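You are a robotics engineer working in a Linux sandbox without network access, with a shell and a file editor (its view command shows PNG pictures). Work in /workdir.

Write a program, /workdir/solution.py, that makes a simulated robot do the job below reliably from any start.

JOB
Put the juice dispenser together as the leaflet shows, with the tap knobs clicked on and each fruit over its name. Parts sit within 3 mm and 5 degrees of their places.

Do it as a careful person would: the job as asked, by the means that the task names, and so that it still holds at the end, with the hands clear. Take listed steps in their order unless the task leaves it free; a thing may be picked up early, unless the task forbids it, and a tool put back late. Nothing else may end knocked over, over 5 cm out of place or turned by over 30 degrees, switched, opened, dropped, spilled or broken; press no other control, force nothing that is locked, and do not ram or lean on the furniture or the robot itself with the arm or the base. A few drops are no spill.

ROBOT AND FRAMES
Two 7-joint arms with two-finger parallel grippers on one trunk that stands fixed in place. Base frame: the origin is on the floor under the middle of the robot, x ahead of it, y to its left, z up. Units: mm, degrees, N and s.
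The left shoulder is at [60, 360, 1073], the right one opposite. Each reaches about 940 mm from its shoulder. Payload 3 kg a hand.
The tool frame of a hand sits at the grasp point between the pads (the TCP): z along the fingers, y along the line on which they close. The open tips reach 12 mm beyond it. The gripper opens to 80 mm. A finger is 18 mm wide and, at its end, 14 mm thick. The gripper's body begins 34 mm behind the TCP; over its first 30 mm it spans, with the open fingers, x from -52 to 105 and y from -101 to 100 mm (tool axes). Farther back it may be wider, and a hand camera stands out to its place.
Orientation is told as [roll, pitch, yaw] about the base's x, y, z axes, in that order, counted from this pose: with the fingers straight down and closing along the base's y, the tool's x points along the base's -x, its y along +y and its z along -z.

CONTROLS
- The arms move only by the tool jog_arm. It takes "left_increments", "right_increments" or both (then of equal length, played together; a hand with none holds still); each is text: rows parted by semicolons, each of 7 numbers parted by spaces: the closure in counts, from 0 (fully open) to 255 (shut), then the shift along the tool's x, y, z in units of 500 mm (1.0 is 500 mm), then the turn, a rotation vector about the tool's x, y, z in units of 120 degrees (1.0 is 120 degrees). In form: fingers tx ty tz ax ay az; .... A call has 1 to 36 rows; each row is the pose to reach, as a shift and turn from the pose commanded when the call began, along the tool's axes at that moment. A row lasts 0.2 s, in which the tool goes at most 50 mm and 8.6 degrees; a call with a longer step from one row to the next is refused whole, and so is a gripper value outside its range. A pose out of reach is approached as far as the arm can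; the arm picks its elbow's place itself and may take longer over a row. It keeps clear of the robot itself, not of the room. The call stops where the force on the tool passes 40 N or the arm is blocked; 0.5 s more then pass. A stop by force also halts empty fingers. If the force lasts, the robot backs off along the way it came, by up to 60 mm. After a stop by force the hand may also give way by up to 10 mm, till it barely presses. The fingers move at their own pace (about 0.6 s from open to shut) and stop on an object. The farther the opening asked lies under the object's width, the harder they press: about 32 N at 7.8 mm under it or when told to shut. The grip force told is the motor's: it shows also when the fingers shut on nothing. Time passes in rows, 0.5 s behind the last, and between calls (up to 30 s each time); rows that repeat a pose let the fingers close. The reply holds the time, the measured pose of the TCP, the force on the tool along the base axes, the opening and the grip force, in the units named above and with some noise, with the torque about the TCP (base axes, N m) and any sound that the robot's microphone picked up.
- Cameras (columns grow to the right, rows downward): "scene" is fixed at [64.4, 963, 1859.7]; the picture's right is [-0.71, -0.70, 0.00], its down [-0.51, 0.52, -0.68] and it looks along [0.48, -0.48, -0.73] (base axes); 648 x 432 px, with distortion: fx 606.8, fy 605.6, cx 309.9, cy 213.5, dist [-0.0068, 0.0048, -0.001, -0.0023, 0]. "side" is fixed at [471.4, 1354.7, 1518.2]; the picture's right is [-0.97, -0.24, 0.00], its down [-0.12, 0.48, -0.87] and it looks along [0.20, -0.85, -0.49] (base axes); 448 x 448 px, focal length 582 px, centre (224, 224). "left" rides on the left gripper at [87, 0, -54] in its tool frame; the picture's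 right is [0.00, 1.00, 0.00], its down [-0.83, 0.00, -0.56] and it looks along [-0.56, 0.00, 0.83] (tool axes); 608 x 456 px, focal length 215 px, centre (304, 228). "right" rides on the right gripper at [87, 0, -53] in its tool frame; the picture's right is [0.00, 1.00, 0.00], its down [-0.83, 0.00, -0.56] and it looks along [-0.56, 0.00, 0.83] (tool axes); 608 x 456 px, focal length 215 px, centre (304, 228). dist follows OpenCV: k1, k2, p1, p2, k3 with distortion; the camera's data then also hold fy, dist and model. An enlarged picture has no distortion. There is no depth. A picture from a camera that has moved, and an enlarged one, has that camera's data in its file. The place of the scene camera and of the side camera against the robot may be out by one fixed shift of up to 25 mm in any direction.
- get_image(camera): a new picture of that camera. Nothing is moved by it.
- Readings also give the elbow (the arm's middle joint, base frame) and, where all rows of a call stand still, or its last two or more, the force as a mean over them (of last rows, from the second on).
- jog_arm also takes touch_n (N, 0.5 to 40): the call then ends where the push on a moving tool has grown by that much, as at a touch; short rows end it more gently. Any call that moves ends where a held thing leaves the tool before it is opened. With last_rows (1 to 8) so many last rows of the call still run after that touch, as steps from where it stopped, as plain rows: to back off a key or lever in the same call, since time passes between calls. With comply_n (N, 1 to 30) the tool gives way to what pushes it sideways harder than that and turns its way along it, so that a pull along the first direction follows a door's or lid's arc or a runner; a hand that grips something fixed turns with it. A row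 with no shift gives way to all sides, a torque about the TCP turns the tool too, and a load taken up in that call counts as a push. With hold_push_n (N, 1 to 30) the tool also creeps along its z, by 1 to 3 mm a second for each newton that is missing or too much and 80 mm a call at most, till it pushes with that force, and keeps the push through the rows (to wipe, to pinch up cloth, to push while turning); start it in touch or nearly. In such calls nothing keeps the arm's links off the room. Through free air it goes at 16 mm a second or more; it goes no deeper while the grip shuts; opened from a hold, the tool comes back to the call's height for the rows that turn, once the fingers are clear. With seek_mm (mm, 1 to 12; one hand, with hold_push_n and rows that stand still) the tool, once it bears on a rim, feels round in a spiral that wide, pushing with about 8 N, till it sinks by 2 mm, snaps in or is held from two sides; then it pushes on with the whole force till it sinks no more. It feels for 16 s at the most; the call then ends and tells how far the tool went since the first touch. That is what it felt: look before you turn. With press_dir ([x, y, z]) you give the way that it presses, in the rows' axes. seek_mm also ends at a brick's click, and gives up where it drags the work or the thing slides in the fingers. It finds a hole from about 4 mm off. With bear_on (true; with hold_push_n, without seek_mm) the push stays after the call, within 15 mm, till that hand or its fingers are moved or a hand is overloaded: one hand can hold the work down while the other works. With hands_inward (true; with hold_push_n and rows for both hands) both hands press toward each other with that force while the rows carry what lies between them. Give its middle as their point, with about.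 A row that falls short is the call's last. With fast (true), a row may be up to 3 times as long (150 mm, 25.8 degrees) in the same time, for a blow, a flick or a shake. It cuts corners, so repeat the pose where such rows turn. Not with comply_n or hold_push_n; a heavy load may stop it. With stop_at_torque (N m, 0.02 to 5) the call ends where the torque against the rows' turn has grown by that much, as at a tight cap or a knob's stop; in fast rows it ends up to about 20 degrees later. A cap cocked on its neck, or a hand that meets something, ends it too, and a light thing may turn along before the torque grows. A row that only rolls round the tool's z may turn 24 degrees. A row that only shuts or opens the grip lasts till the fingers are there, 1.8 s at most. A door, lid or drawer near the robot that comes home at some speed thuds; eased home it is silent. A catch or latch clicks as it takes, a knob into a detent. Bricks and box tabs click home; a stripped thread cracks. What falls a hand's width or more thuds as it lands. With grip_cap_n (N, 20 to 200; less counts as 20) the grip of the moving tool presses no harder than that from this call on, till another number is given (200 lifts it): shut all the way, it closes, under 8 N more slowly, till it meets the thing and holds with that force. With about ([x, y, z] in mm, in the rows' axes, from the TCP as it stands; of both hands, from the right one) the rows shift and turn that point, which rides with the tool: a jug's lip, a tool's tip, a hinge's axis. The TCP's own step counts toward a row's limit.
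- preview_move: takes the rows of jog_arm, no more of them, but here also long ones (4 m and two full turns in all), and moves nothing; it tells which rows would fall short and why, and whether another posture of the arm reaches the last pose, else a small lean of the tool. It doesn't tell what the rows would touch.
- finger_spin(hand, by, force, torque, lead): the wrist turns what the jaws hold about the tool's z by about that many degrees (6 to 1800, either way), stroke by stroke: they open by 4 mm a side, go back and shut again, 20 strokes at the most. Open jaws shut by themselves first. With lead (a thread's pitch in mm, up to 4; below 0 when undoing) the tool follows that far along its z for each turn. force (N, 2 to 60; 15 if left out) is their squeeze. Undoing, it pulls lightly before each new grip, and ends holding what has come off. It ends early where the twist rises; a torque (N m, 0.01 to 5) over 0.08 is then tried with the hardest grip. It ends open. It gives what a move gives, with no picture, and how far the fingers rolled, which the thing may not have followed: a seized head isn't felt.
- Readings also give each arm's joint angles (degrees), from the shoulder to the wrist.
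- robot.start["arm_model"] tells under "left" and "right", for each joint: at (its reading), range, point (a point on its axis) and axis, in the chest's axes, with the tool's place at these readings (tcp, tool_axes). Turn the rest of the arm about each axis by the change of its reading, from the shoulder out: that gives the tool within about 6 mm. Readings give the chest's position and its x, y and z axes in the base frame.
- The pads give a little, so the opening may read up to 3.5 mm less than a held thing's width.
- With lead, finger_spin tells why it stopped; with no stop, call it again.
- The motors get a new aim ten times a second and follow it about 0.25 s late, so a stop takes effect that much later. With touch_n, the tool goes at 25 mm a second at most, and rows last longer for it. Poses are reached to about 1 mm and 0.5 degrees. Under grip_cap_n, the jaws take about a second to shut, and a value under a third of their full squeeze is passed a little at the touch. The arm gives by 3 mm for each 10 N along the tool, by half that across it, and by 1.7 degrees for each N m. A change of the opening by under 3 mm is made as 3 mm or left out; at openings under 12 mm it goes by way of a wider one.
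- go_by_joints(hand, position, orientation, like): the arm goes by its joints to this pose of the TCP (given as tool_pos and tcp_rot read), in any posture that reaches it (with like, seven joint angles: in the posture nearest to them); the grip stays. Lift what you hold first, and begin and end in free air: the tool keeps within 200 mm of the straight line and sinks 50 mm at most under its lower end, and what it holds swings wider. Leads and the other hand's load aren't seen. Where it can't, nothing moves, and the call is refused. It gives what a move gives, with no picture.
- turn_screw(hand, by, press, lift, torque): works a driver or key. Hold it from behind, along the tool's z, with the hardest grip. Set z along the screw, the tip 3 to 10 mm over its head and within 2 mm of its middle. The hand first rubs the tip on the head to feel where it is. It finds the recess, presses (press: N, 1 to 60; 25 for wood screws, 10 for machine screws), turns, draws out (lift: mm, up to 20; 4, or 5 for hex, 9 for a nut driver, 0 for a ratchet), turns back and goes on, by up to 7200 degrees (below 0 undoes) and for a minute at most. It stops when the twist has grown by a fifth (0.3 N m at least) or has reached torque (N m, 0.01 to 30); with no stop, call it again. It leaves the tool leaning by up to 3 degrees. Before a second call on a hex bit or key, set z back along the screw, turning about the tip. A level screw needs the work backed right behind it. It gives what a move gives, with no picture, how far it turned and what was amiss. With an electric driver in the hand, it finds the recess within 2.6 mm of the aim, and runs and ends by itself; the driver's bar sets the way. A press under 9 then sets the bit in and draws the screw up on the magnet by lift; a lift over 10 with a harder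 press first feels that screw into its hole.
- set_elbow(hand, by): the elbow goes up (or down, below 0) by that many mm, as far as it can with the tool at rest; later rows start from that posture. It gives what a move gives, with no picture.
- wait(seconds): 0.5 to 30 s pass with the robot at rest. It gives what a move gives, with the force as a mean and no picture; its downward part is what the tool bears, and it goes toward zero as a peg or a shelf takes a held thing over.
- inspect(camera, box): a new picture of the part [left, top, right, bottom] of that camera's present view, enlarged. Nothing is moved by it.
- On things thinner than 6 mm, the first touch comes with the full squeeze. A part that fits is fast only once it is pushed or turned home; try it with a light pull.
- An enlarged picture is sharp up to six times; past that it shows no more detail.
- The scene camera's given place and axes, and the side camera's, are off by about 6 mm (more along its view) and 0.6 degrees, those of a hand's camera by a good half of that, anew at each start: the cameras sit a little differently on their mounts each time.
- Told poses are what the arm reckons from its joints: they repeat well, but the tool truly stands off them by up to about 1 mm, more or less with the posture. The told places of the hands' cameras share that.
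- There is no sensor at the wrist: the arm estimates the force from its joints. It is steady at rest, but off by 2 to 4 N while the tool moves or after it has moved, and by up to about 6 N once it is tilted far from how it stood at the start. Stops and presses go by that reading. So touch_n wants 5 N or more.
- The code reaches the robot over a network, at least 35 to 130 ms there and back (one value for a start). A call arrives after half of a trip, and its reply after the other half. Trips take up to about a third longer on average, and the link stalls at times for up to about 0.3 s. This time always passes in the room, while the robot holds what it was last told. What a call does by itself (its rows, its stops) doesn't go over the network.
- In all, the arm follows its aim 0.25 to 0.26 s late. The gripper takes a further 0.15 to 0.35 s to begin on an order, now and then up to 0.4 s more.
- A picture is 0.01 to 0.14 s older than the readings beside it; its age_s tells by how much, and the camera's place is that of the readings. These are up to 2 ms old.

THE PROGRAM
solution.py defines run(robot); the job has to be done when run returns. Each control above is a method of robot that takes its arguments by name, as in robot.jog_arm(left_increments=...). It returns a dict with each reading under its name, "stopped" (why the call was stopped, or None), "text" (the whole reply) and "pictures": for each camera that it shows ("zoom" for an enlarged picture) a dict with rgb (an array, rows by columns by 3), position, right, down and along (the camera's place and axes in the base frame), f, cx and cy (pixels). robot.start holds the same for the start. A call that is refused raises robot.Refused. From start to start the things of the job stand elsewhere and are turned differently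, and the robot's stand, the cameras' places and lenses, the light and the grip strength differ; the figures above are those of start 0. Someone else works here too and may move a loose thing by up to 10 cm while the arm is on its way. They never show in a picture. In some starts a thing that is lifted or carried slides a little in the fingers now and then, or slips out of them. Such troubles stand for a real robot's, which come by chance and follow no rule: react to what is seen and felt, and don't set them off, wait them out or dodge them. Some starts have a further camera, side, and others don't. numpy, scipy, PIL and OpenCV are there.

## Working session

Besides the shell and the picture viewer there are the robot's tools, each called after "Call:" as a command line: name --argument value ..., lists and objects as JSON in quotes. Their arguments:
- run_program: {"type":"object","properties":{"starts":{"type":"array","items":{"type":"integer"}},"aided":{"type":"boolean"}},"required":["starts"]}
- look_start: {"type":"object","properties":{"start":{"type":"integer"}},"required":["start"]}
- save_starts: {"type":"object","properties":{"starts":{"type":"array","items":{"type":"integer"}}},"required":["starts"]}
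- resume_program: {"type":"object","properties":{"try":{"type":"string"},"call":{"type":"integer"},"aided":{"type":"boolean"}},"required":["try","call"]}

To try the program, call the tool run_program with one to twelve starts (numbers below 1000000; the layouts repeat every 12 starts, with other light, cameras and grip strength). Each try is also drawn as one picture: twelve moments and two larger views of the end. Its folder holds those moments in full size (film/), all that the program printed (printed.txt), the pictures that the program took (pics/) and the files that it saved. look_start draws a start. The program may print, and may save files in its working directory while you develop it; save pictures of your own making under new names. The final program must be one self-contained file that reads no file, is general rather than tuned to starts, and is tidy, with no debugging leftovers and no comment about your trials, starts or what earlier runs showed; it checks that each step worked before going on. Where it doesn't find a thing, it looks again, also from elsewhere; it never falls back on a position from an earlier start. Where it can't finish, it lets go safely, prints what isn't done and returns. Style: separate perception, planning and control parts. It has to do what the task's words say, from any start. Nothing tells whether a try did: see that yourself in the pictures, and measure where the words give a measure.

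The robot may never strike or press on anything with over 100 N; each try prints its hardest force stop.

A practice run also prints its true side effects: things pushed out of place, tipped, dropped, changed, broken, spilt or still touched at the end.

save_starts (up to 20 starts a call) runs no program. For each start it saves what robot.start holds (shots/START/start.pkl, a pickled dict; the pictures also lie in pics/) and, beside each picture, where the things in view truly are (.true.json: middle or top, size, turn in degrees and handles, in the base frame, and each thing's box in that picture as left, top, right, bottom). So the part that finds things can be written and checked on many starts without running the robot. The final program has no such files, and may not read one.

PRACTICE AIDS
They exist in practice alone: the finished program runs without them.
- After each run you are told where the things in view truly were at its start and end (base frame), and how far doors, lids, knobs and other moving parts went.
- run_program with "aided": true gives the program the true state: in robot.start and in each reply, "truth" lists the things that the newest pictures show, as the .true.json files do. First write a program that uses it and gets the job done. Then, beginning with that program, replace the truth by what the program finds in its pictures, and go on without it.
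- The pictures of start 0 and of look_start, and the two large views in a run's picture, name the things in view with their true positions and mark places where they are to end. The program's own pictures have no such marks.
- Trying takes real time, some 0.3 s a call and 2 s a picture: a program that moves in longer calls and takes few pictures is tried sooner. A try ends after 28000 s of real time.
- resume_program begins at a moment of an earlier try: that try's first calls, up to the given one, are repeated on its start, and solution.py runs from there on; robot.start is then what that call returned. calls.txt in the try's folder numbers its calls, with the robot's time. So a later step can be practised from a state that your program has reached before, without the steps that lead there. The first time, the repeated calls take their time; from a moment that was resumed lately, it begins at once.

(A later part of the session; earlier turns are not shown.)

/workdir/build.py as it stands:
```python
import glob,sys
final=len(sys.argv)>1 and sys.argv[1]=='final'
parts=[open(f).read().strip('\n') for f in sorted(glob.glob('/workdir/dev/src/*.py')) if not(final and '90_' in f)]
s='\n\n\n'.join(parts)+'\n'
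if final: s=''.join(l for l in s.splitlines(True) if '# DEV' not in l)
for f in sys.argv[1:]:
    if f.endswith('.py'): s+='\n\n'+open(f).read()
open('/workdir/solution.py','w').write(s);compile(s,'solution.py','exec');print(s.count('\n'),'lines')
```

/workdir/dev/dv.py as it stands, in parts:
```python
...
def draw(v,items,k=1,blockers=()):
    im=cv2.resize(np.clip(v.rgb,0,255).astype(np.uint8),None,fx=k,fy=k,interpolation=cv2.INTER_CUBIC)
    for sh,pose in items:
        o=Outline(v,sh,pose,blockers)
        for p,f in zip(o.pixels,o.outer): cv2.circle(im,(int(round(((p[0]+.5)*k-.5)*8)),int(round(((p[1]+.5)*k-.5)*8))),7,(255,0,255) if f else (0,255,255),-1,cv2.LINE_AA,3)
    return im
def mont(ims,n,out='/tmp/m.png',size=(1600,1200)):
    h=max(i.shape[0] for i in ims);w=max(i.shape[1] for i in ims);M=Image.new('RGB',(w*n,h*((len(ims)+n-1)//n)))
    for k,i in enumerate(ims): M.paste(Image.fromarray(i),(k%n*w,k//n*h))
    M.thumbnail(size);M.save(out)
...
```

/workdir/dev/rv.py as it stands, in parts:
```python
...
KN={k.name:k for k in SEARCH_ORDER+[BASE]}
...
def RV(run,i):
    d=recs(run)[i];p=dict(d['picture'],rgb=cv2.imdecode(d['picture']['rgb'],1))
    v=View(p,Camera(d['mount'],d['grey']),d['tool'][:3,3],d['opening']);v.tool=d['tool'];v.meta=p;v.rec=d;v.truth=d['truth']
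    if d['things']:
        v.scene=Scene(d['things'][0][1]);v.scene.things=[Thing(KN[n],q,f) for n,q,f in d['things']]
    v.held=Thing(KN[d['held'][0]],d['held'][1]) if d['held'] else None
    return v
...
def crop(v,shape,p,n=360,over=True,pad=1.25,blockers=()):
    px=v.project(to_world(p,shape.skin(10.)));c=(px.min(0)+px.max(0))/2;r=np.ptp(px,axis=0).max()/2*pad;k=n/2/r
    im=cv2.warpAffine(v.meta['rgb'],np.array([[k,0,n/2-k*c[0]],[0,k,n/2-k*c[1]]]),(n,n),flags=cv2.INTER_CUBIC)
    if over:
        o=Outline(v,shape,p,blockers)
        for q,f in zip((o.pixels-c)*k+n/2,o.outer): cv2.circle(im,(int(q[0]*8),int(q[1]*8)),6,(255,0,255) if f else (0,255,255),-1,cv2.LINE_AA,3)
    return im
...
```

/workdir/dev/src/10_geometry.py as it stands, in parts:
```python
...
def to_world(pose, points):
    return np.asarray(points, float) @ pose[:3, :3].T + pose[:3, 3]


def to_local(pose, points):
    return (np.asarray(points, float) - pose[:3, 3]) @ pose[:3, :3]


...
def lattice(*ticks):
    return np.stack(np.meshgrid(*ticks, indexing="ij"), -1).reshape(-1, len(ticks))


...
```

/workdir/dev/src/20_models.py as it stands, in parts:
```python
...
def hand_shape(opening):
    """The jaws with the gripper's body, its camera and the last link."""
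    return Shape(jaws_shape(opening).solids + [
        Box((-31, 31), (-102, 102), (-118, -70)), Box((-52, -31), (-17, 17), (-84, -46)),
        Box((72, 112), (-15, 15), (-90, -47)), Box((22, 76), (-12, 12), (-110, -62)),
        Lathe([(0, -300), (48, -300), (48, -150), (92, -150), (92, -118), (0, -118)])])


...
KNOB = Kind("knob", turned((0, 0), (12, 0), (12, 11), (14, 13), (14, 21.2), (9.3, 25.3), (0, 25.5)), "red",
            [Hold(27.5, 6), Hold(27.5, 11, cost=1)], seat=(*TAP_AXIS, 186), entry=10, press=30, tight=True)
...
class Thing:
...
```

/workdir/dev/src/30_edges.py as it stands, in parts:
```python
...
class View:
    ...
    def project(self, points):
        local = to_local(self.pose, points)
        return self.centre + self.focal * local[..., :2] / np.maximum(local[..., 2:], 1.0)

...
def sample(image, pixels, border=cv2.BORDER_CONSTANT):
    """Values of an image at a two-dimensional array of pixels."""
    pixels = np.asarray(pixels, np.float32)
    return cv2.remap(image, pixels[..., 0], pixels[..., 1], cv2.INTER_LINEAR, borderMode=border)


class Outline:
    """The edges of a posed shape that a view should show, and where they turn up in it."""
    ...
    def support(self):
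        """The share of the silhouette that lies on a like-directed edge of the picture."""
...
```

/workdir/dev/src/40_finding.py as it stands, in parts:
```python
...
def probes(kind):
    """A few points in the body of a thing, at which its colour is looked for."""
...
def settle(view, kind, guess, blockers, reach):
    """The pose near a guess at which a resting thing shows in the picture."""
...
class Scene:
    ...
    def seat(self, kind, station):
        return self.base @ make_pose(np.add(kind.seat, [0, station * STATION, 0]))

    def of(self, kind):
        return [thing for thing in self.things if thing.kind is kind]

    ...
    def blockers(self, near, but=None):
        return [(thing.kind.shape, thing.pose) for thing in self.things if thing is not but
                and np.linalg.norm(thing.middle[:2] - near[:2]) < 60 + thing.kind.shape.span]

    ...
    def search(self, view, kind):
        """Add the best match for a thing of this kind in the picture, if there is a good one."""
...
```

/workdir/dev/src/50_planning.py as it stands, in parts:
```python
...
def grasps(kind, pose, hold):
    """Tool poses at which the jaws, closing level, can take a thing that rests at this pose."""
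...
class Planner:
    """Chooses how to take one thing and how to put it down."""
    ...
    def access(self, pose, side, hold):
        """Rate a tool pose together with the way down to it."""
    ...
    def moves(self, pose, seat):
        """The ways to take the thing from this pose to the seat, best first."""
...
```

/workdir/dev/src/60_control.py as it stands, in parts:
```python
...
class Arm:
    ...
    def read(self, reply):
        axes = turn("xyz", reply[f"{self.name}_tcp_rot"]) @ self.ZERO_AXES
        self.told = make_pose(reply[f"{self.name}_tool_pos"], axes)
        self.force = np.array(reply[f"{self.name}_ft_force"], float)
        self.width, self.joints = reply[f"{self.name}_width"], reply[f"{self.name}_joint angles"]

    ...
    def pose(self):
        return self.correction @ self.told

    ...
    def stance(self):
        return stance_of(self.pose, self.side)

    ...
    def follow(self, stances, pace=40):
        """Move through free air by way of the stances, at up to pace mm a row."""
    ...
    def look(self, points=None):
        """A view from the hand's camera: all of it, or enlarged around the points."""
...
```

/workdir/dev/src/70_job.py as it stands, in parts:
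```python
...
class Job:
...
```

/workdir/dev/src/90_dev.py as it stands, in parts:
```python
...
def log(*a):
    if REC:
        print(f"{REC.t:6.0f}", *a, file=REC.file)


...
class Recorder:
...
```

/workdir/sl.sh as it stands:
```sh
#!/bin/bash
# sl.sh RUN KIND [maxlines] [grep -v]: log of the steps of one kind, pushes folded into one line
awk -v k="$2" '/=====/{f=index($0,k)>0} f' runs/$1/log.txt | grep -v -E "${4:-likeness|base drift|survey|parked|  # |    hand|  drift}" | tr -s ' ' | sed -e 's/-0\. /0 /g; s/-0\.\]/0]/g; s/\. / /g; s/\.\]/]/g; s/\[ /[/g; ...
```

```bash
cd /workdir; for s in 13 18 23; do echo "== $s"; grep -v -E "likeness|base drift|  # |    hand|survey|parked" runs/022_start$s/log.txt | grep -B5 -A3 "TROUBLE it slipped" | grep -v "changed by" | tr -s ' ' | cut -c1-170; done
```

```text
== 13
 907 ===== lid -1
 913 move -1 [ 925. -396. 769. 0. 44.] 15.0 2.4 0 43.5
 923 track d[ 0.2 -0. 0. ] r[ 0. 0. -0.] | truth [-0.4 -0.1 0.5] tilt 0 yaw -86.0
 930 grip 29.0 [ -10. 77. 9. 57. -23. 3. -168.]
 935 ! stopped in row 16 (right hand): the held thing left the tool; the commanded pose is now the measured ['heard: thud', 'stopped in row 16 (right hand): the held thin
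 935 TROUBLE it slipped out of the fingers
 935 HELD 0.0 [ 837. -214. 1035. 8. 44. 0.] | truth [ 10.1 -9.5 -264.6] tilt 0 yaw -84.0
 941 ===== lid -1
 941 move -1 [ 850. -224. 769. -105. -20.] -135.0 3.7 0 43.5
== 18
 461 ===== bearing -1
 468 move -1 [ 653. -405. 757. -0. 22.] 15.0 2.6 0 27.5
 476 track d[-0.3 0.7 0. ] r[ 0. -0. 0.] | truth [ 0.9 -0.3 0.4] tilt 0 yaw -100.0
 482 grip 12.9 [ -8. 39. 1. 126. -18. -8. -170.]
 485 ! stopped in row 3 (right hand): the held thing left the tool; the commanded pose is now the measured ['stopped in row 3 (right hand): the held thing left the tool; 
 485 TROUBLE it slipped out of the fingers
 485 HELD 0.0 [ 658. -388. 814. 1. 22. -0.] | truth [ -4. -17. -57.1] tilt 0 yaw -86.0
 490 ===== bearing -1
 490 move -1 [ 654. -405. 757. 0. 22.] 15.0 2.6 0 27.5
--
 579 ===== bowl -1
 585 move -1 [ 863. -197. 857. 15. 30.] 15.0 0.1 0 17.0
 593 track d[0.4 0.3 0. ] r[ 0. -0. 0.] | truth [ 0.2 -0.1 0.4] tilt 0 yaw -90.0
 600 grip 3.4 [ 7. 54. 6. 79. -5. 17. -182.]
 604 ! stopped in row 6 (right hand): the held thing left the tool; the commanded pose is now the measured ['stopped in row 6 (right hand): the held thing left the tool; 
 604 TROUBLE it slipped out of the fingers
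 604 HELD 0.0 [ 862. -192. 1005. 15. 30. 0.] | truth [ 138.7 -18. -182.8] tilt 59 yaw 104.0
== 23
 70 ===== drip pan 1
 75 move 1 [583. 293. 761. 184. -10.] 180.0 1.7 1 70.0
 85 track d[ 0.4 -0.6 0. ] r[0. 0. 0.2] | truth [ 0.9 -0.4 0.6] tilt 0 yaw -86.0
 91 grip 55.4 [ 8. 31. -2. 135. -13. 4. 22.]
 94 ! stopped in row 8 (left hand): the held thing left the tool; the commanded pose is now the measured o ['stopped in row 8 (left hand): the held thing left the tool; t
 94 TROUBLE it slipped out of the fingers
 94 HELD 0.0 [619. 221. 909. 181. -10. 0.] | truth [ -42.9 49.3 -146.9] tilt 0 yaw -40.0
 105 ===== drip pan 1
 105 move 1 [583. 260. 761. 230. -10.] 180.0 2.0 1 70.0
--
 185 ===== drip grid 1
 193 move 1 [586. 408. 773. 171. -10.] 180.0 2.1 1 62.0
 200 track d[ 3.8 -1.1 -0. ] r[-0. 0. -0.1] | truth [-3.5 0.4 0.6] tilt 0 yaw -99.0
 207 grip 47.0 [-15. 30. 8. 135. -10. 6. -9.]
 212 ! stopped in row 13 (left hand): the held thing left the tool; the commanded pose is now the measured ['heard: thud', 'stopped in row 13 (left hand): the held thing 
 212 TROUBLE it slipped out of the fingers
 212 HELD 27.3 [642. 197. 931. 179. -10. -0.] | truth [ -52.3 201.6 -157.4] tilt 1 yaw 120.0
 231 ===== drip grid 1
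 231 move 1 [591. 393. 773. 210. -10.] 180.0 2.2 1 62.0
--
 302 ===== drip grid -1
 302 move -1 [ 619. -100. 773. -196. -10.] -180.0 2.5 1 62.0
 318 track d[-0.2 0.2 -0. ] r[-0. 0. -0.1] | truth [ 1.1 -0.3 0.6] tilt 0 yaw -106.0
 326 grip 47.2 [ 9. 39. 15. 114. -38. 25. 71.]
 329 ! stopped in row 5 (right hand): the held thing left the tool; the commanded pose is now the measured ['stopped in row 5 (right hand): the held thing left the tool; 
 329 TROUBLE it slipped out of the fingers
 329 HELD 27.3 [ 624. -76. 917. -193. -10. 0.] | truth [-142.6 -58.4 -198.4] tilt 70 yaw 178.0
 330 ! None ['heard: thud, thud']
 351 untwist [ -72. 30. 58. 92. -26. 73. -145.]
```

View /workdir/runs/022_start18/film.png

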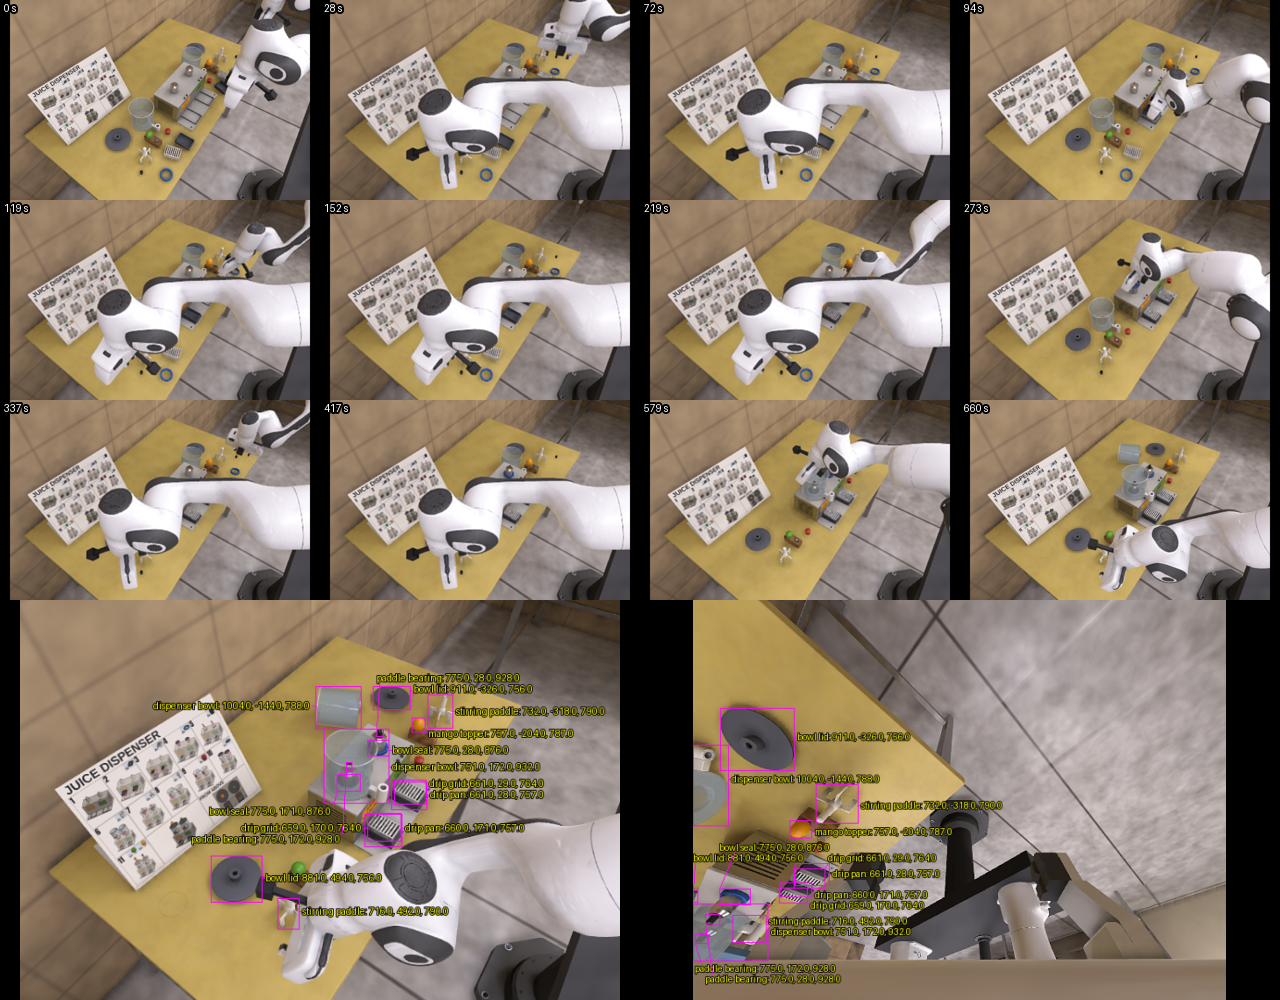

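```bash
cd /workdir && ./sl.sh 022_start12 lime 22 | cut -c1-170; echo ...; ./sl.sh 022_start15 mango 14 | cut -c1-170; echo ...; ./sl.sh 022_start21 lime 12 | cut -c1-170;  echo ...; ./sl.sh 022_start19 lime 12 | cut -c1-170
```

```text
 1005 ===== lime -1
 1014 untwist [8 21 -38 93 14 70 -168]
 1016 -> [-25 18 0 93 0 69 -160]
 1016 move 1 [755 405 793 0 22] -15.0 0.3 0 48.5
 1023 track d[0.4 -0.3 0] r[0 0 0] 
 1029 grip 33.7 [-7 44 3 107 -2 8 -184]
 1037 in hand d[-4.1 0.1 -4.5] r[0 -12.1 0] 
 1042 above [19 30 8 91 -19 27 -156] 
 1043 ! touch
   push 1054.8:0,0,2 1054.6:0,0,6 1054.4:0,1,8 w33.7
 1046 gap 18.7 False
 1049 in hand d[0 0 0] r[0 0 0] 
 1053 above [18 30 8 91 -20 27 -155] 
 1054 ! touch
   push 1054.7:0,0,1 1054.5:-2,0,6 w33.7
 1056 gap 18.8 False
 1058 in hand d[0 0 0] r[0 0 0] 
 1060 above [17 30 9 90 -21 27 -155] 
 1062 ! touch
   push 1055:1,0,0 1055:0,-1,7 w33.7
 1064 gap 19.4 False
 1066 in hand d[0 0 0] r[0 0 0] 
...
 994 ===== mango 1
 994 move -1 [755 -206 797 15 44] 30.0 9.3 0 50.0
 1003 track d[0.3 0 0] r[0 0 0] | truth [0.2 0.4 -0.1] tilt 0 yaw -90.0
 1011 grip 34.6 [14 50 -5 109 -15 -24 -166]
 1018 in hand d[-4.1 0 -5.6] r[0 -10.2 0] | truth [0.8 0.5 -0.6] tilt 2 yaw -73.0
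 1020 above [36 49 -1 68 -22 10 -154] | truth [1.9 -0.4 -3.1] tilt 10 yaw -73.0
 1022 ! touch
   push 1058.7:0,1,0 1058.6:2,0,5 1058.6:2,3,8 w34.6
 1025 gap 17.6 False
 1028 in hand d[0 0 -0.1] r[0 0 0] | truth [0.1 0.7 -3.6] tilt 10 yaw -73.0
 1032 above [35 49 0 67 -25 10 -153] | truth [2.9 0.6 -4.1] tilt 10 yaw -72.0
 1034 ! touch
   push 1058.7:2,0,-1 1058.5:2,1,5 1058.5:2,-1,6 w34.6
 1037 gap 17.6 False
...
 967 ===== lime -1
 976 move 1 [756 405 793 0 22] -15.0 0.3 0 48.5
 983 track d[-0.2 -0.1 0] r[0 0 0] 
 990 grip 33.7 [-22 46 16 105 -35 11 -159]
 998 in hand d[-4.4 0 -5] r[0 -13 0] 
 1002 above [-2 34 32 90 -42 30 -144] 
 1004 ! touch
   push 1055.3:-2,-1,0 1055.3:-3,0,7 w33.7
 1005 gap 19.5 False
 1008 in hand d[0 0 0] r[0 0 0] 
 1011 above [-2 34 32 89 -42 31 -144] 
 1012 ! touch
...
 954 ===== lime -1
 954 move 1 [757 505 794 15 22] -0.0 0.1 0 48.5
 961 track d[-0.7 -0.2 0] r[0 0 0] 
 969 grip 33.2 [-23 46 9 102 -30 11 -155]
 977 in hand d[-3.9 0 -4.2] r[0 -11.1 0] 
 981 above [-11 27 32 99 -31 27 -157] 
 983 ! touch
   push 1055:0,-1,0 1054.7:0,-1,7 w33.2
 984 gap 19.2 False
 987 in hand d[0 -0.1 0.1] r[0 0 0] 
 989 above [-11 27 32 99 -31 26 -157] 
 991 ! touch
```

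```bash
cd /workdir && cat > dev/ix.py <<'E'
# exec after rv.py: views(run, kindname, marker) -> indices of views followed by a log line with marker
import re
def views(run,kind,marker):
    out=[];k=None
    for l in open(f'/workdir/runs/{run}/log.txt'):
        if m:=re.search(r'===== (.*) (-?1)$',l.strip()): k=m[1]
        elif m:=re.search(r'  # (\d+)',l): i=int(m[1])
        elif marker in l and (kind is None or k==kind): out.append(i)
    return out
E
grep -h -A9 -E "===== (lime|mango)" runs/022_*/log.txt runs/019_*/log.txt >/dev/null; for s in 12 13 14 15 16 17 19 21; do for k in mango lime; do ./sl.sh 022_start$s $k 12 "XXX" | grep "  *hand" | grep -v "in hand" | head -3 | cut -d' ' -f4- | tr '\n' '|'; echo " $s $k"; done; done
cat > /tmp/v.py <<'E'
exec(open('/workdir/dev/rv.py').read());exec(open('/workdir/dev/ix.py').read())
ims=[]
for run,k in(('022_start12','lime'),('022_start15','mango'),('022_start14','lime'),('022_start14','mango')):
    v=RV(run,views(run,k,'in hand')[0]);p=v.tool@v.held.pose
    ims+=[crop(v,KN[k].shape,p,330,False),crop(v,KN[k].shape,p,330,True)]
mont(ims[::2]+ims[1::2],4,size=(1320,660))
E
python3 /tmp/v.py
```

```text
0.99 d[0.1 -0.1 0.4] r[0 0 0]|0.97 d[-0.5 -0.1 -0.3] r[0 -1.3 0]| 12 mango
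 12 lime
0.78 d[-0.1 0 -0.1] r[0 -0.1 0]|0.88 d[-1.6 0 -1.3] r[0 -2.9 0]| 13 mango
0.85 d[0 0 -0.5] r[0 -0.1 0]| 13 lime
0.76 d[0 0 0.2] r[0 -0.1 0]|0.89 d[-2.3 0 -1.7] r[0 -4.4 0]| 14 mango
0.84 d[0 0 -0.6] r[0 -0.1 0]| 14 lime
0.8 d[0 -0.1 0] r[0 -0.1 0]|1.0 d[-4.1 0 -5.6] r[0 -10.2 0]| 15 mango
 15 lime
0.77 d[-0.1 0 -0.2] r[0 -0.1 0]|0.83 d[-1.4 0 -1.2] r[0 -2.6 0]| 16 mango
0.86 d[0 0 -0.4] r[0 -0.1 0]| 16 lime
0.93 d[0 0 0.5] r[0 -0.1 0]|0.84 d[-1.8 -0.1 -2.1] r[0 -4.3 0]| 17 mango
0.73 d[0 0 0.1] r[0 0 0]| 17 lime
0.9 d[0.3 0 1.4] r[0 0.4 0]| 19 mango
0.84 d[0 0 -0.2] r[0 0 0]|0.88 d[-2.5 0 -1.5] r[0 -5 0]| 19 lime
0.99 d[0.1 -0.1 0.7] r[0 0.1 0]|0.97 d[0.8 -0.1 1.4] r[0 1.6 0]| 21 mango
0.76 d[0 0 -0.3] r[0 0 0]| 21 lime
```

View /tmp/m.png

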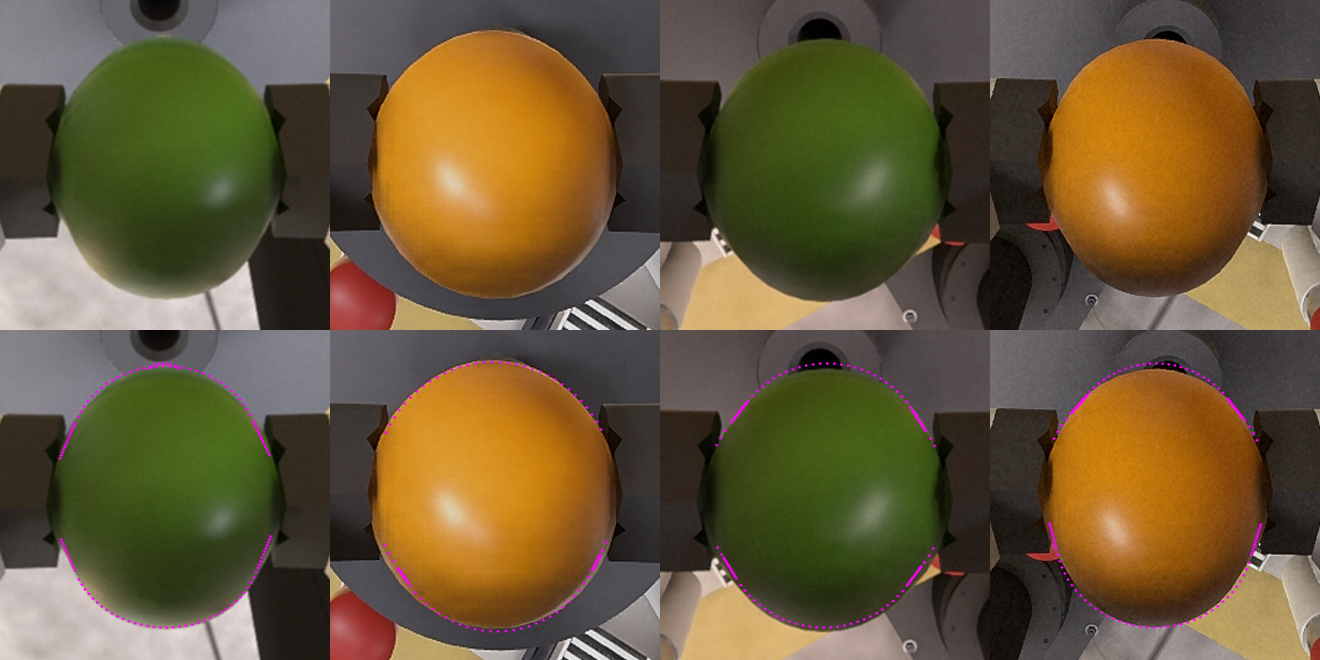

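```bash
cd /workdir && cat > dev/ih.py <<'E'
import re,sys,glob,numpy as np
for f in sorted(glob.glob(f'/workdir/runs/{sys.argv[1]}*/log.txt')):
    for l in open(f):
        if m:=re.search(r'===== (.*)$',l.strip()): k=m[1];first=True
        elif m:=re.search(r'  # (\d+)',l): i=int(m[1])
        elif (sys.argv[2] if len(sys.argv)>2 else 'in hand') in l and first:
            first=False;v=[np.array(x.split(),float) for x in re.findall(r'\[(.*?)\]',l)];t=re.search(r'tilt (\d+)',l)
            if abs(v[0]).max()>1.6 or abs(v[1]).max()>2.5 or (len(v)>2 and (abs(v[2]).max()>1.9 or int(t[1])>2)): print(f.split('/')[3],k,i,re.sub(' +',' ',l.strip()))
E
python3 dev/ih.py 022 | grep -v -E "lime|mango"; echo; python3 dev/ih.py 022 "  track"
```

```text
022_start13 bearing 1 50 429 in hand d[-0.7 -0. 1.1] r[-0. -3.2 -0. ] | truth [0.8 0.4 0.8] tilt 3 yaw -62.0
022_start13 bowl 1 60 535 in hand d[ 2.9 -0.2 6.2] r[-0. 1.7 0.3] | truth [-0.1 1.3 0.4] tilt 3 yaw -90.0
022_start14 seal 1 37 254 in hand d[-0.1 -0. 3.5] r[-0. -1.1 -0. ] | truth [-0.9 -0.3 0.3] tilt 1 yaw -97.0
022_start16 drip pan 1 17 84 in hand d[1.8 0.1 5.1] r[-0. 4.5 -0.3] | truth [-0.5 -0.1 -0.1] tilt 4 yaw -90.0
022_start17 drip grid 1 27 158 in hand d[-2.1 -0. 1.6] r[-0. -0.2 0. ] | truth [-1. -0.1 1.4] tilt 1 yaw -90.0
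022_start19 bowl 1 57 488 in hand d[-2.5 -0.3 0.7] r[ 0. -1.2 0.2] | truth [1. 0.4 0.6] tilt 1 yaw -90.0
022_start20 paddle 1 67 587 in hand d[-0.1 0.1 0.1] r[-0. -0.1 -0.1] | truth [0.5 0.3 2. ] tilt 0 yaw -90.0

022_start14 drip grid -1 31 194 track d[-1.8 -0.3 -0. ] r[-0. 0. 0.1] | truth [1.2 0.5 0.1] tilt 0 yaw -74.0
022_start15 drip grid 1 32 186 track d[-1.3 -0.7 -0. ] r[ 0. 0. -0.1] | truth [ 2.3 -0.1 -0.1] tilt 0 yaw -88.0
022_start17 drip grid 1 26 146 track d[-1.7 -0.1 -0. ] r[-0. 0. -0.1] | truth [ 0.8 -0.1 0. ] tilt 0 yaw -86.0
022_start20 drip grid -1 31 186 track d[-1. -0.2 -0. ] r[ 0. 0. -0.] | truth [ 2.7 -0.1 1.4] tilt 0 yaw -103.0
022_start20 seal -1 41 316 track d[-1.5 0.2 0. ] r[0. 0. 0.] | truth [ 2.1 -0.9 1.4] tilt 0 yaw -100.0
022_start20 bearing 1 46 391 track d[-0.1 -0.9 0. ] r[-0. 0. 0.] | truth [2.1 0.6 1.4] tilt 0 yaw -65.0
022_start20 bearing -1 51 444 track d[-1.7 0.4 0. ] r[-0. 0. 0.] | truth [2. 0.3 1.4] tilt 0 yaw -124.0
022_start20 paddle -1 71 612 track d[-1. 0.7 0. ] r[-0. -0. 0.2] | truth [ 2.4 -0.3 1.4] tilt 0 yaw -78.0
022_start21 lime -1 156 1298 track d[-1.7 -0.8 0. ] r[-0. -0. 0.]
022_start23 drip grid 1 30 200 track d[ 3.8 -1.1 -0. ] r[-0. 0. -0.1] | truth [-3.5 0.4 0.6] tilt 0 yaw -99.0
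```

```bash
cd /workdir && ./sl.sh 022_start16 paddle 24 "base drift|survey|parked|    hand|likeness [^p]|likeness pi" | cut -c1-150; grep -B4 -A1 "passed its limit" runs/022_start16/log.txt runs/022_start21/log.txt | tr -s ' ' | cut -c1-170
```

```text
 557 ===== paddle 1
 563 move 1 [703 439 835 5 22] 0.0 0.3 0 27.5
 566 # 65
 566 likeness paddle [0.77 1] d[0.4 -0.4 0] r[0 0 0.1]
 569 # 66
 569 likeness paddle [0.84 1] d[0.1 -0.4 0] r[0 0 0]
 569 track d[0.1 -0.4 0] r[0 0 0] | truth [1.2 -0.7 0.3] tilt 0 yaw -85.0
 576 grip 12.9 [-7 32 0 120 6 6 -188]
 583 # 67
 583 in hand d[-0.1 0.3 -0.1] r[-0.2 -0.1 0] | truth [0.7 -0.2 0.1] tilt 0 yaw -90.0
 583 # 68
 583 drift d[0.9 -1.1 0.1] r[0 0 -0.2]
 587 above [26 34 -4 87 -10 39 -150] | truth [1.9 -1.9 -0.7] tilt 0 yaw -90.0
   push 985:0,0,2 985:-1,1,7 w12.9
 591 gap 0.5 False
 595 # 69
 595 seat [0 0] [0.81 0.81]
 595 left d 0.0 | truth [0.9 -0.9 0.3] tilt 0 yaw -90.0
 595 ===== paddle -1
 601 move -1 [709 -398 834 4 12] 0.0 0.7 0 27.5
 605 # 70
 605 likeness paddle [0.52 1] d[-0.4 0.9 0] r[0 0 -0.1]
 606 # 71
 606 likeness paddle [0.39 1] d[-0.6 0.7 0] r[0 0 0.3]
runs/022_start16/log.txt- 903 push [680.8 -72. 955.9] [1. 0. 4.] 26.5
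runs/022_start16/log.txt- 905 push [680.7 -71.9 955.9] [-2. -1. 12.] 26.5
runs/022_start16/log.txt- 906 push [680.8 -71.6 955.8] [-4. -2. 21.] 26.5
runs/022_start16/log.txt- 908 push [681.1 -71.4 955.7] [-7. -4. 28.] 26.5
runs/022_start16/log.txt: 909 ! stopped in row 5 (right hand): the force on the tool passed its limit at 56 N (the readings are from ['heard: snap', 'stopped in row 5 (ri
runs/022_start16/log.txt- 909 gap 0.4 True
--
runs/022_start21/log.txt- 307 likeness bearing [1. 1.] d[-0.3 0.1 -0. ] r[ 0. -0. 0.]
runs/022_start21/log.txt- 311 # 41
runs/022_start21/log.txt- 311 likeness seal [0.99 1. ] d[-0.7 0.1 -0. ] r[-0. -0. -0.]
runs/022_start21/log.txt- 311 track d[-0.7 0.1 -0. ] r[-0. -0. -0.] | truth [ 0.4 -0.1 0.3] tilt 0 yaw -85.0
runs/022_start21/log.txt: 316 ! stopped in row 1 (right hand): the force on the tool passed its limit at 40 N (the readings are from ['stopped in row 1 (right hand): the 
runs/022_start21/log.txt- 316 grip 40.7 [ -2. 36. 14. 118. -49. 42. -39.]
```

```bash
cd /workdir && for s in 12 13 14 15 16 17 19 20 21 22; do ./sl.sh 022_start$s knob 60 "XXX" | grep -E "push|gap| drift" | grep -v base | cut -c1-130 | sed -E 's/ r\[.*//; s/^ *[0-9]* //' | tr '\n' ' ' | sed 's/True/True\n/g'; done
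cat > /tmp/v.py <<'E'
exec(open('/workdir/dev/rv.py').read());exec(open('/workdir/dev/ix.py').read())
ims=[]
for run,i,k in(('022_start16',71,'paddle'),('022_start23',30,'drip grid'),('022_start20',31,'drip grid')):
    v=RV(run,i);t=min(v.scene.of(KN[k]),key=lambda t:np.linalg.norm(t.middle-v.eye));b=v.scene.blockers(t.middle,t);p=settle(v,t.kind,t.pose,b,6)
    print(Outline(v,t.kind.shape,p,b).support(),v.camera.grey,np.median(sample(v.tints,[v.project(to_world(p,probes(t.kind)))])[0],0))
    ims+=[crop(v,KN[k].shape,p,400,True)]
mont(ims,3,size=(1200,400))
E
python3 /tmp/v.py
```

```text
drift d[0 0.7 0] push 947.4:0,0,4 947.1:-2,0,13 w26.9 gap 0.5 True
 drift d[0.7 -0.4 0] push 947.9:-1,0,4 947.7:-3,-1,12 947.5:-5,-2,17 w26.9 gap -0.2 True
 drift d[0 0.4 0] push 948.1:1,-1,4 947.5:-1,0,12 947.1:-3,-1,18 w26.8 gap -0.6 True
 drift d[-0.8 -0.5 0] push 948:-2,1,4 947.5:-4,0,11 947.2:-7,0,19 w26.8 gap 0.1 True
 drift d[0.3 -0.1 0] push 958:-2,-1,0 953.1:-3,0,0 952:-5,1,7 951.8:-6,2,14 w26.6 gap 0.3 True
 drift d[0.5 -0.4 0] push 952.3:1,-1,2 952.1:-1,-3,11 951.8:-4,-4,19 w26.6 gap 0.5 True
 drift d[0.1 0.4 -0.1] push 951.2:-1,0,4 950.9:-4,1,13 w26.7 gap 0.1 True
 drift d[-0.2 -1 0] push 949:1,1,4 948.6:-1,0,12 947.4:-4,-1,18 w27.1 gap -0.5 True
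 drift d[0.9 0.8 0] push 953.7:-2,1,6 952.4:-3,0,13 951.9:-4,1,18 w26.5 gap -0.3 True
 drift d[1.3 -1 0] push 955.9:1,0,4 955.9:-2,-1,12 955.8:-4,-2,21 955.7:-7,-4,28 w26.5 gap 0.4 True
 drift d[-0.4 1.6 0] push 948.6:2,1,6 947.8:0,1,12 w26.6 gap -0.1 True
 drift d[-0.1 0.3 0] push 952.6:1,0,4 951.1:-2,-1,11 w26.5 gap 0.8 True
 drift d[0.5 -0.9 0] push 951.7:0,0,3 951.4:-3,0,11 951.5:-5,1,20 w26.6 gap 0.2 True
 drift d[0.4 -1.4 0] push 953.1:0,0,3 952.8:-1,0,10 952.3:-4,0,18 w26.4 gap 0.2 True
 drift d[0.6 -0.7 0] push 946.1:0,2,4 945.9:-1,1,10 945.4:-3,1,16 w26.9 gap 0.6 True
 drift d[0.1 -0.7 0] push 958.2:0,-1,1 953.3:-1,-1,0 951.8:-2,0,5 951.3:-4,-1,13 w26.7 gap 0.4 True
 drift d[0.5 -0.2 0] push 947.5:-1,-2,2 947.3:-3,-3,9 947.1:-5,-3,16 w26.9 gap -0.3 True
 drift d[0.5 1 0] push 948.3:1,0,4 948.1:0,0,11 947.8:-2,1,18 w26.7 gap -0.0 True
 0.8383620689655172 [160.29 159.41 155.93] [0.14 0.35 0.76]
0.6837606837606838 [184.75 177.63 171.88] [0.01 0.   0.95]
0.931980906921241 [168.31 158.03 147.53] [0.01 0.02 0.62]
```

View /tmp/m.png

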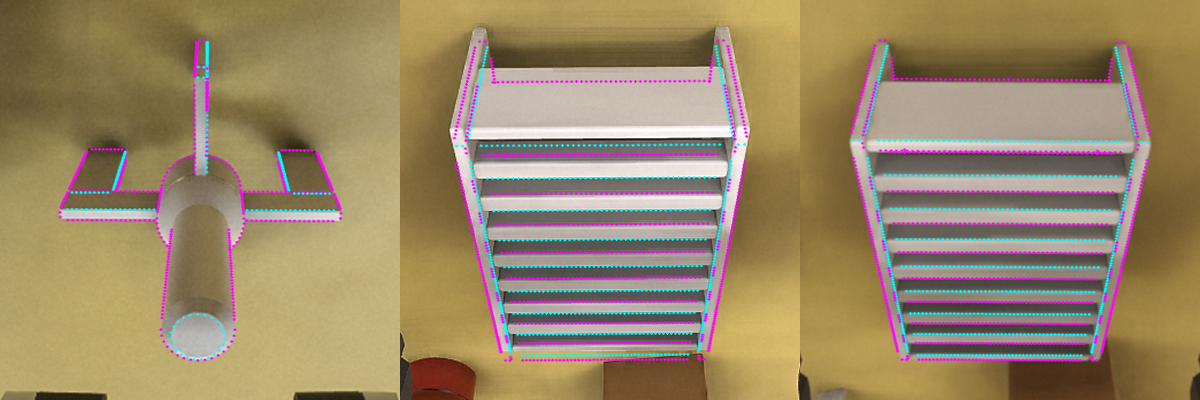

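```bash
cd /workdir && cat > /tmp/v.py <<'E'
exec(open('/workdir/dev/rv.py').read());exec(open('/workdir/dev/ix.py').read())
import pickle
LAY={}
for s in range(12,24):
    run=f'022_start{s}';v=RV(run,views(run,'drip pan','likeness')[0]);print(s,[(to_local(v.scene.base,t.pose[:3,3])[:2]).round() for t in v.scene.of(KNOB)],len(v.scene.things))
    LAY[s%12]=v.rec['things']
pickle.dump(LAY,open('/workdir/dev/layouts.pkl','wb'))
for s in(20,22):
    run=f'022_start{s}';v=RV(run,views(run,'knob','left d')[0]);sc=v.scene;sc.things.append(Thing(KNOB,sc.seat(KNOB,1),True))
    t=[t for t in sc.of(KNOB) if not t.fixed][0];P=Planner(sc,KNOB,t)
    A=sorted((P.access(g,side,h).cost,side,h.tip,*P.access(g,side,h).stance[3:5].round()) for h in KNOB.holds for side in(1,-1) for g in grasps(KNOB,t.pose,h))
    print(np.array(A[:6]).tolist(),len(P.moves(t.pose,sc.seat(KNOB,-1))))
E
python3 /tmp/v.py; ./sl.sh 022_start20 "knob -1" 12 | cut -c1-250; ./sl.sh 022_start22 "knob -1" 5 | cut -c1-250; grep -m2 preview runs/022_start2[02]/log.txt; tail -3 runs/022_start20/log.txt | cut -c1-400
```

```text
12 [array([ -70., -229.]), array([-83., 183.])] 23
13 [array([ -68., -179.]), array([-62., 183.])] 23
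14 [array([ -70., -198.]), array([-67., 203.])] 23
15 [array([ -68., -185.]), array([-70., 224.])] 23
16 [array([ -65., -235.]), array([-77., 211.])] 23
17 [array([ -68., -210.]), array([-64., 183.])] 23
18 [array([ -77., -206.]), array([-69., 222.])] 23
19 [array([ -68., -197.]), array([-71., 201.])] 23
20 [array([ -67., -190.]), array([-66., 181.])] 23
21 [array([ -66., -184.]), array([-65., 221.])] 23
22 [array([ -64., -178.]), array([-64., 199.])] 23
23 [array([ -65., -190.]), array([-83., 236.])] 23
[[inf, -1.0, 6.0, -270.0, -20.0], [inf, -1.0, 6.0, -270.0, -10.0], [inf, -1.0, 6.0, -270.0, -0.0], [inf, -1.0, 6.0, -270.0, 12.0], [inf, -1.0, 6.0, -270.0, 22.0], [inf, -1.0, 6.0, -270.0, 30.0]] 0
[[inf, -1.0, 6.0, -285.0, -20.0], [inf, -1.0, 6.0, -285.0, -10.0], [inf, -1.0, 6.0, -285.0, -0.0], [inf, -1.0, 6.0, -285.0, 12.0], [inf, -1.0, 6.0, -285.0, 22.0], [inf, -1.0, 6.0, -285.0, 30.0]] 0
 804 ===== knob -1
 804 TROUBLE no hand can take it to its place
 809 ===== knob -1
 809 TROUBLE no hand can take it to its place
 813 ===== knob -1
 813 TROUBLE no hand can take it to its place
 817 ===== knob -1
 817 TROUBLE no hand can take it to its place
 820 ! None ['right hand out of reach, approached as far as the arm can: row 1 (row 1: the arm is stretched; short by 14.0 mm and 0.0 degrees)']
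 849 ===== knob -1
 849 TROUBLE no hand can take it to its place
 853 ===== knob -1
 853 TROUBLE no hand can take it to its place
 858 ===== knob -1
   817 ===== knob -1
   817 TROUBLE no hand can take it to its place
   820     ! None ['right hand out of reach, approached as far as the arm can: row 1 (row 1: the arm is stretched; short by 14.0 mm and 0.0 degrees)']
```

```bash
cd /workdir && cat dev/dv.py | head -30; ls shots | tr '\n' ' '; ls shots/0 shots/0/pics; ls runs/022_start20 runs/022_start20/film | head -30
```

```text
import sys,pickle,glob,json,time,os
os.environ['OMP_NUM_THREADS']='1'
from PIL import Image
for f in sorted(glob.glob('/workdir/dev/src/*.py')): exec(compile(open(f).read(),f,'exec'))
np.set_printoptions(precision=2,suppress=True,linewidth=190)
def ld(n):
    d=pickle.load(open(n+'.pkl','rb'));d['rgb']=np.array(Image.open(n+'.png').convert('RGB'));return d
def LV(n,cam):
    p=ld(n);v=View(p,cam,p['tcp'],p['width']);v.truth=p.get('truth');v.meta=p;return v
def draw(v,items,k=1,blockers=()):
    im=cv2.resize(np.clip(v.rgb,0,255).astype(np.uint8),None,fx=k,fy=k,interpolation=cv2.INTER_CUBIC)
    for sh,pose in items:
        o=Outline(v,sh,pose,blockers)
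        for p,f in zip(o.pixels,o.outer): cv2.circle(im,(int(round(((p[0]+.5)*k-.5)*8)),int(round(((p[1]+.5)*k-.5)*8))),7,(255,0,255) if f else (0,255,255),-1,cv2.LINE_AA,3)
    return im
def mont(ims,n,out='/tmp/m.png',size=(1600,1200)):
    h=max(i.shape[0] for i in ims);w=max(i.shape[1] for i in ims);M=Image.new('RGB',(w*n,h*((len(ims)+n-1)//n)))
    for k,i in enumerate(ims): M.paste(Image.fromarray(i),(k%n*w,k//n*h))
    M.thumbnail(size);M.save(out)
Y0={s:0 if s in(1,2,4,10) else 200 if s==7 else 100 for s in range(12)}
def six(p,ref=np.eye(4),frame=None):
    d=difference(p,ref,ref if frame is None else frame);d[3:]=np.degrees(d[3:]);return d
0 1 10 11 2 3 4 5 6 7 8 9 shots/0:
pics
start.pkl

shots/0/pics:
000_left.json
000_left.png
000_left.true.json
000_right.json
000_right.png
000_right.true.json
000_scene.json
000_scene.png
000_scene.true.json
000_side.json
000_side.png
000_side.true.json
runs/022_start20:
calls.txt
film
film.png
log.txt
pics
printed.txt
solution.py
views.pkl

runs/022_start20/film:
00_0s.png
01_30s.png
02_79s.png
03_106s.png
04_136s.png
05_198s.png
06_247s.png
07_349s.png
08_435s.png
09_540s.png
10_741s.png
11_820s.png
```

```bash
cd /workdir && cat > /tmp/x.py <<'E'
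def run(robot):
    robot = Recorder(robot); job = Job(robot); robot.job = job
    L,R=job.arms[1],job.arms[-1]
    R.follow([R.stance,np.array([560,-230,1100,-90,-45,0.])])
    for h in (180,135,90,45,0):
        s=np.array([600,200,1000,h,0,0.]);L.follow([L.stance,s,s])
        R.look(s[:3]+lattice([-150,150],[0],[-20,330]));log('P',L.pose.tolist())
E
python3 build.py /tmp/x.py
```

```text
1776 lines
```

Call:
run_program --starts '[0]' --aided true

```text
start 0: the program ran to its end; ended at 14 s after 11 calls; force stops 0; side effects: none; picture: runs/023_start0/film.png
truly, at the start (base frame, mm): drip pan middle [611.0, 303.0, 751.0], turned -87.0 degrees; drip grid middle [597.0, 377.0, 754.0], turned -91.0 degrees; bowl seal middle [592.0, 452.0, 746.0], turned -98.0 degrees; paddle bearing middle [697.0, 594.0, 748.0], turned -63.0 degrees; dispenser bowl middle [826.0, 340.0, 802.0], turned -90.0 degrees; stirring paddle middle [705.0, 503.0, 790.0], turned -95.0 degrees; bowl lid middle [843.0, 516.0, 756.0], turned -74.0 degrees; tap piston middle [713.0, 405.0, 769.0], turned -90.0 degrees; mango topper middle [757.0, -205.0, 787.0], turned -90.0 degrees; drip pan middle [625.0, -101.0, 751.0], turned -108.0 degrees; drip grid middle [635.0, -201.0, 754.0], turned -76.0 degrees; bowl seal middle [645.0, -277.0, 746.0], turned -91.0 degrees; paddle bearing middle [640.0, -384.0, 748.0], turned -67.0 degrees; dispenser bowl middle [826.0, -140.0, 802.0], turned -90.0 degrees; stirring paddle middle [727.0, -309.0, 790.0], turned -94.0 degrees; bowl lid middle [852.0, -312.0, 756.0], turned -90.0 degrees
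truly, at the end (base frame, mm): drip pan middle [611.0, 303.0, 751.0], turned -87.0 degrees; drip grid middle [597.0, 377.0, 754.0], turned -91.0 degrees; bowl seal middle [592.0, 452.0, 746.0], turned -98.0 degrees; paddle bearing middle [697.0, 594.0, 748.0], turned -63.0 degrees; dispenser bowl middle [826.0, 340.0, 802.0], turned -90.0 degrees; stirring paddle middle [705.0, 503.0, 790.0], turned -95.0 degrees; bowl lid middle [843.0, 516.0, 756.0], turned -74.0 degrees; tap piston middle [713.0, 405.0, 769.0], turned -90.0 degrees; mango topper middle [757.0, -205.0, 787.0], turned -90.0 degrees; drip pan middle [625.0, -101.0, 751.0], turned -108.0 degrees; drip grid middle [635.0, -201.0, 754.0], turned -76.0 degrees; bowl seal middle [645.0, -277.0, 746.0], turned -91.0 degrees; paddle bearing middle [640.0, -384.0, 748.0], turned -67.0 degrees; dispenser bowl middle [826.0, -140.0, 802.0], turned -90.0 degrees; stirring paddle middle [727.0, -309.0, 790.0], turned -94.0 degrees; bowl lid middle [852.0, -312.0, 756.0], turned -90.0 degrees
```

```bash
cd /workdir && cat > /tmp/v.py <<'E'
exec(open('/workdir/dev/rv.py').read())
P=[np.array(eval(l.split('P',1)[1])) for l in open('/workdir/runs/023_start0/log.txt') if ' P ' in l]
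ims=[]
for i,p in enumerate(P):
    v=RV('023_start0',i);ims.append(draw(v,[(hand_shape(80),p)])[::-1,::-1][:,70:-70].copy())
mont(ims,3,size=(1500,1000))
E
python3 /tmp/v.py
```

```text
(no output)
```

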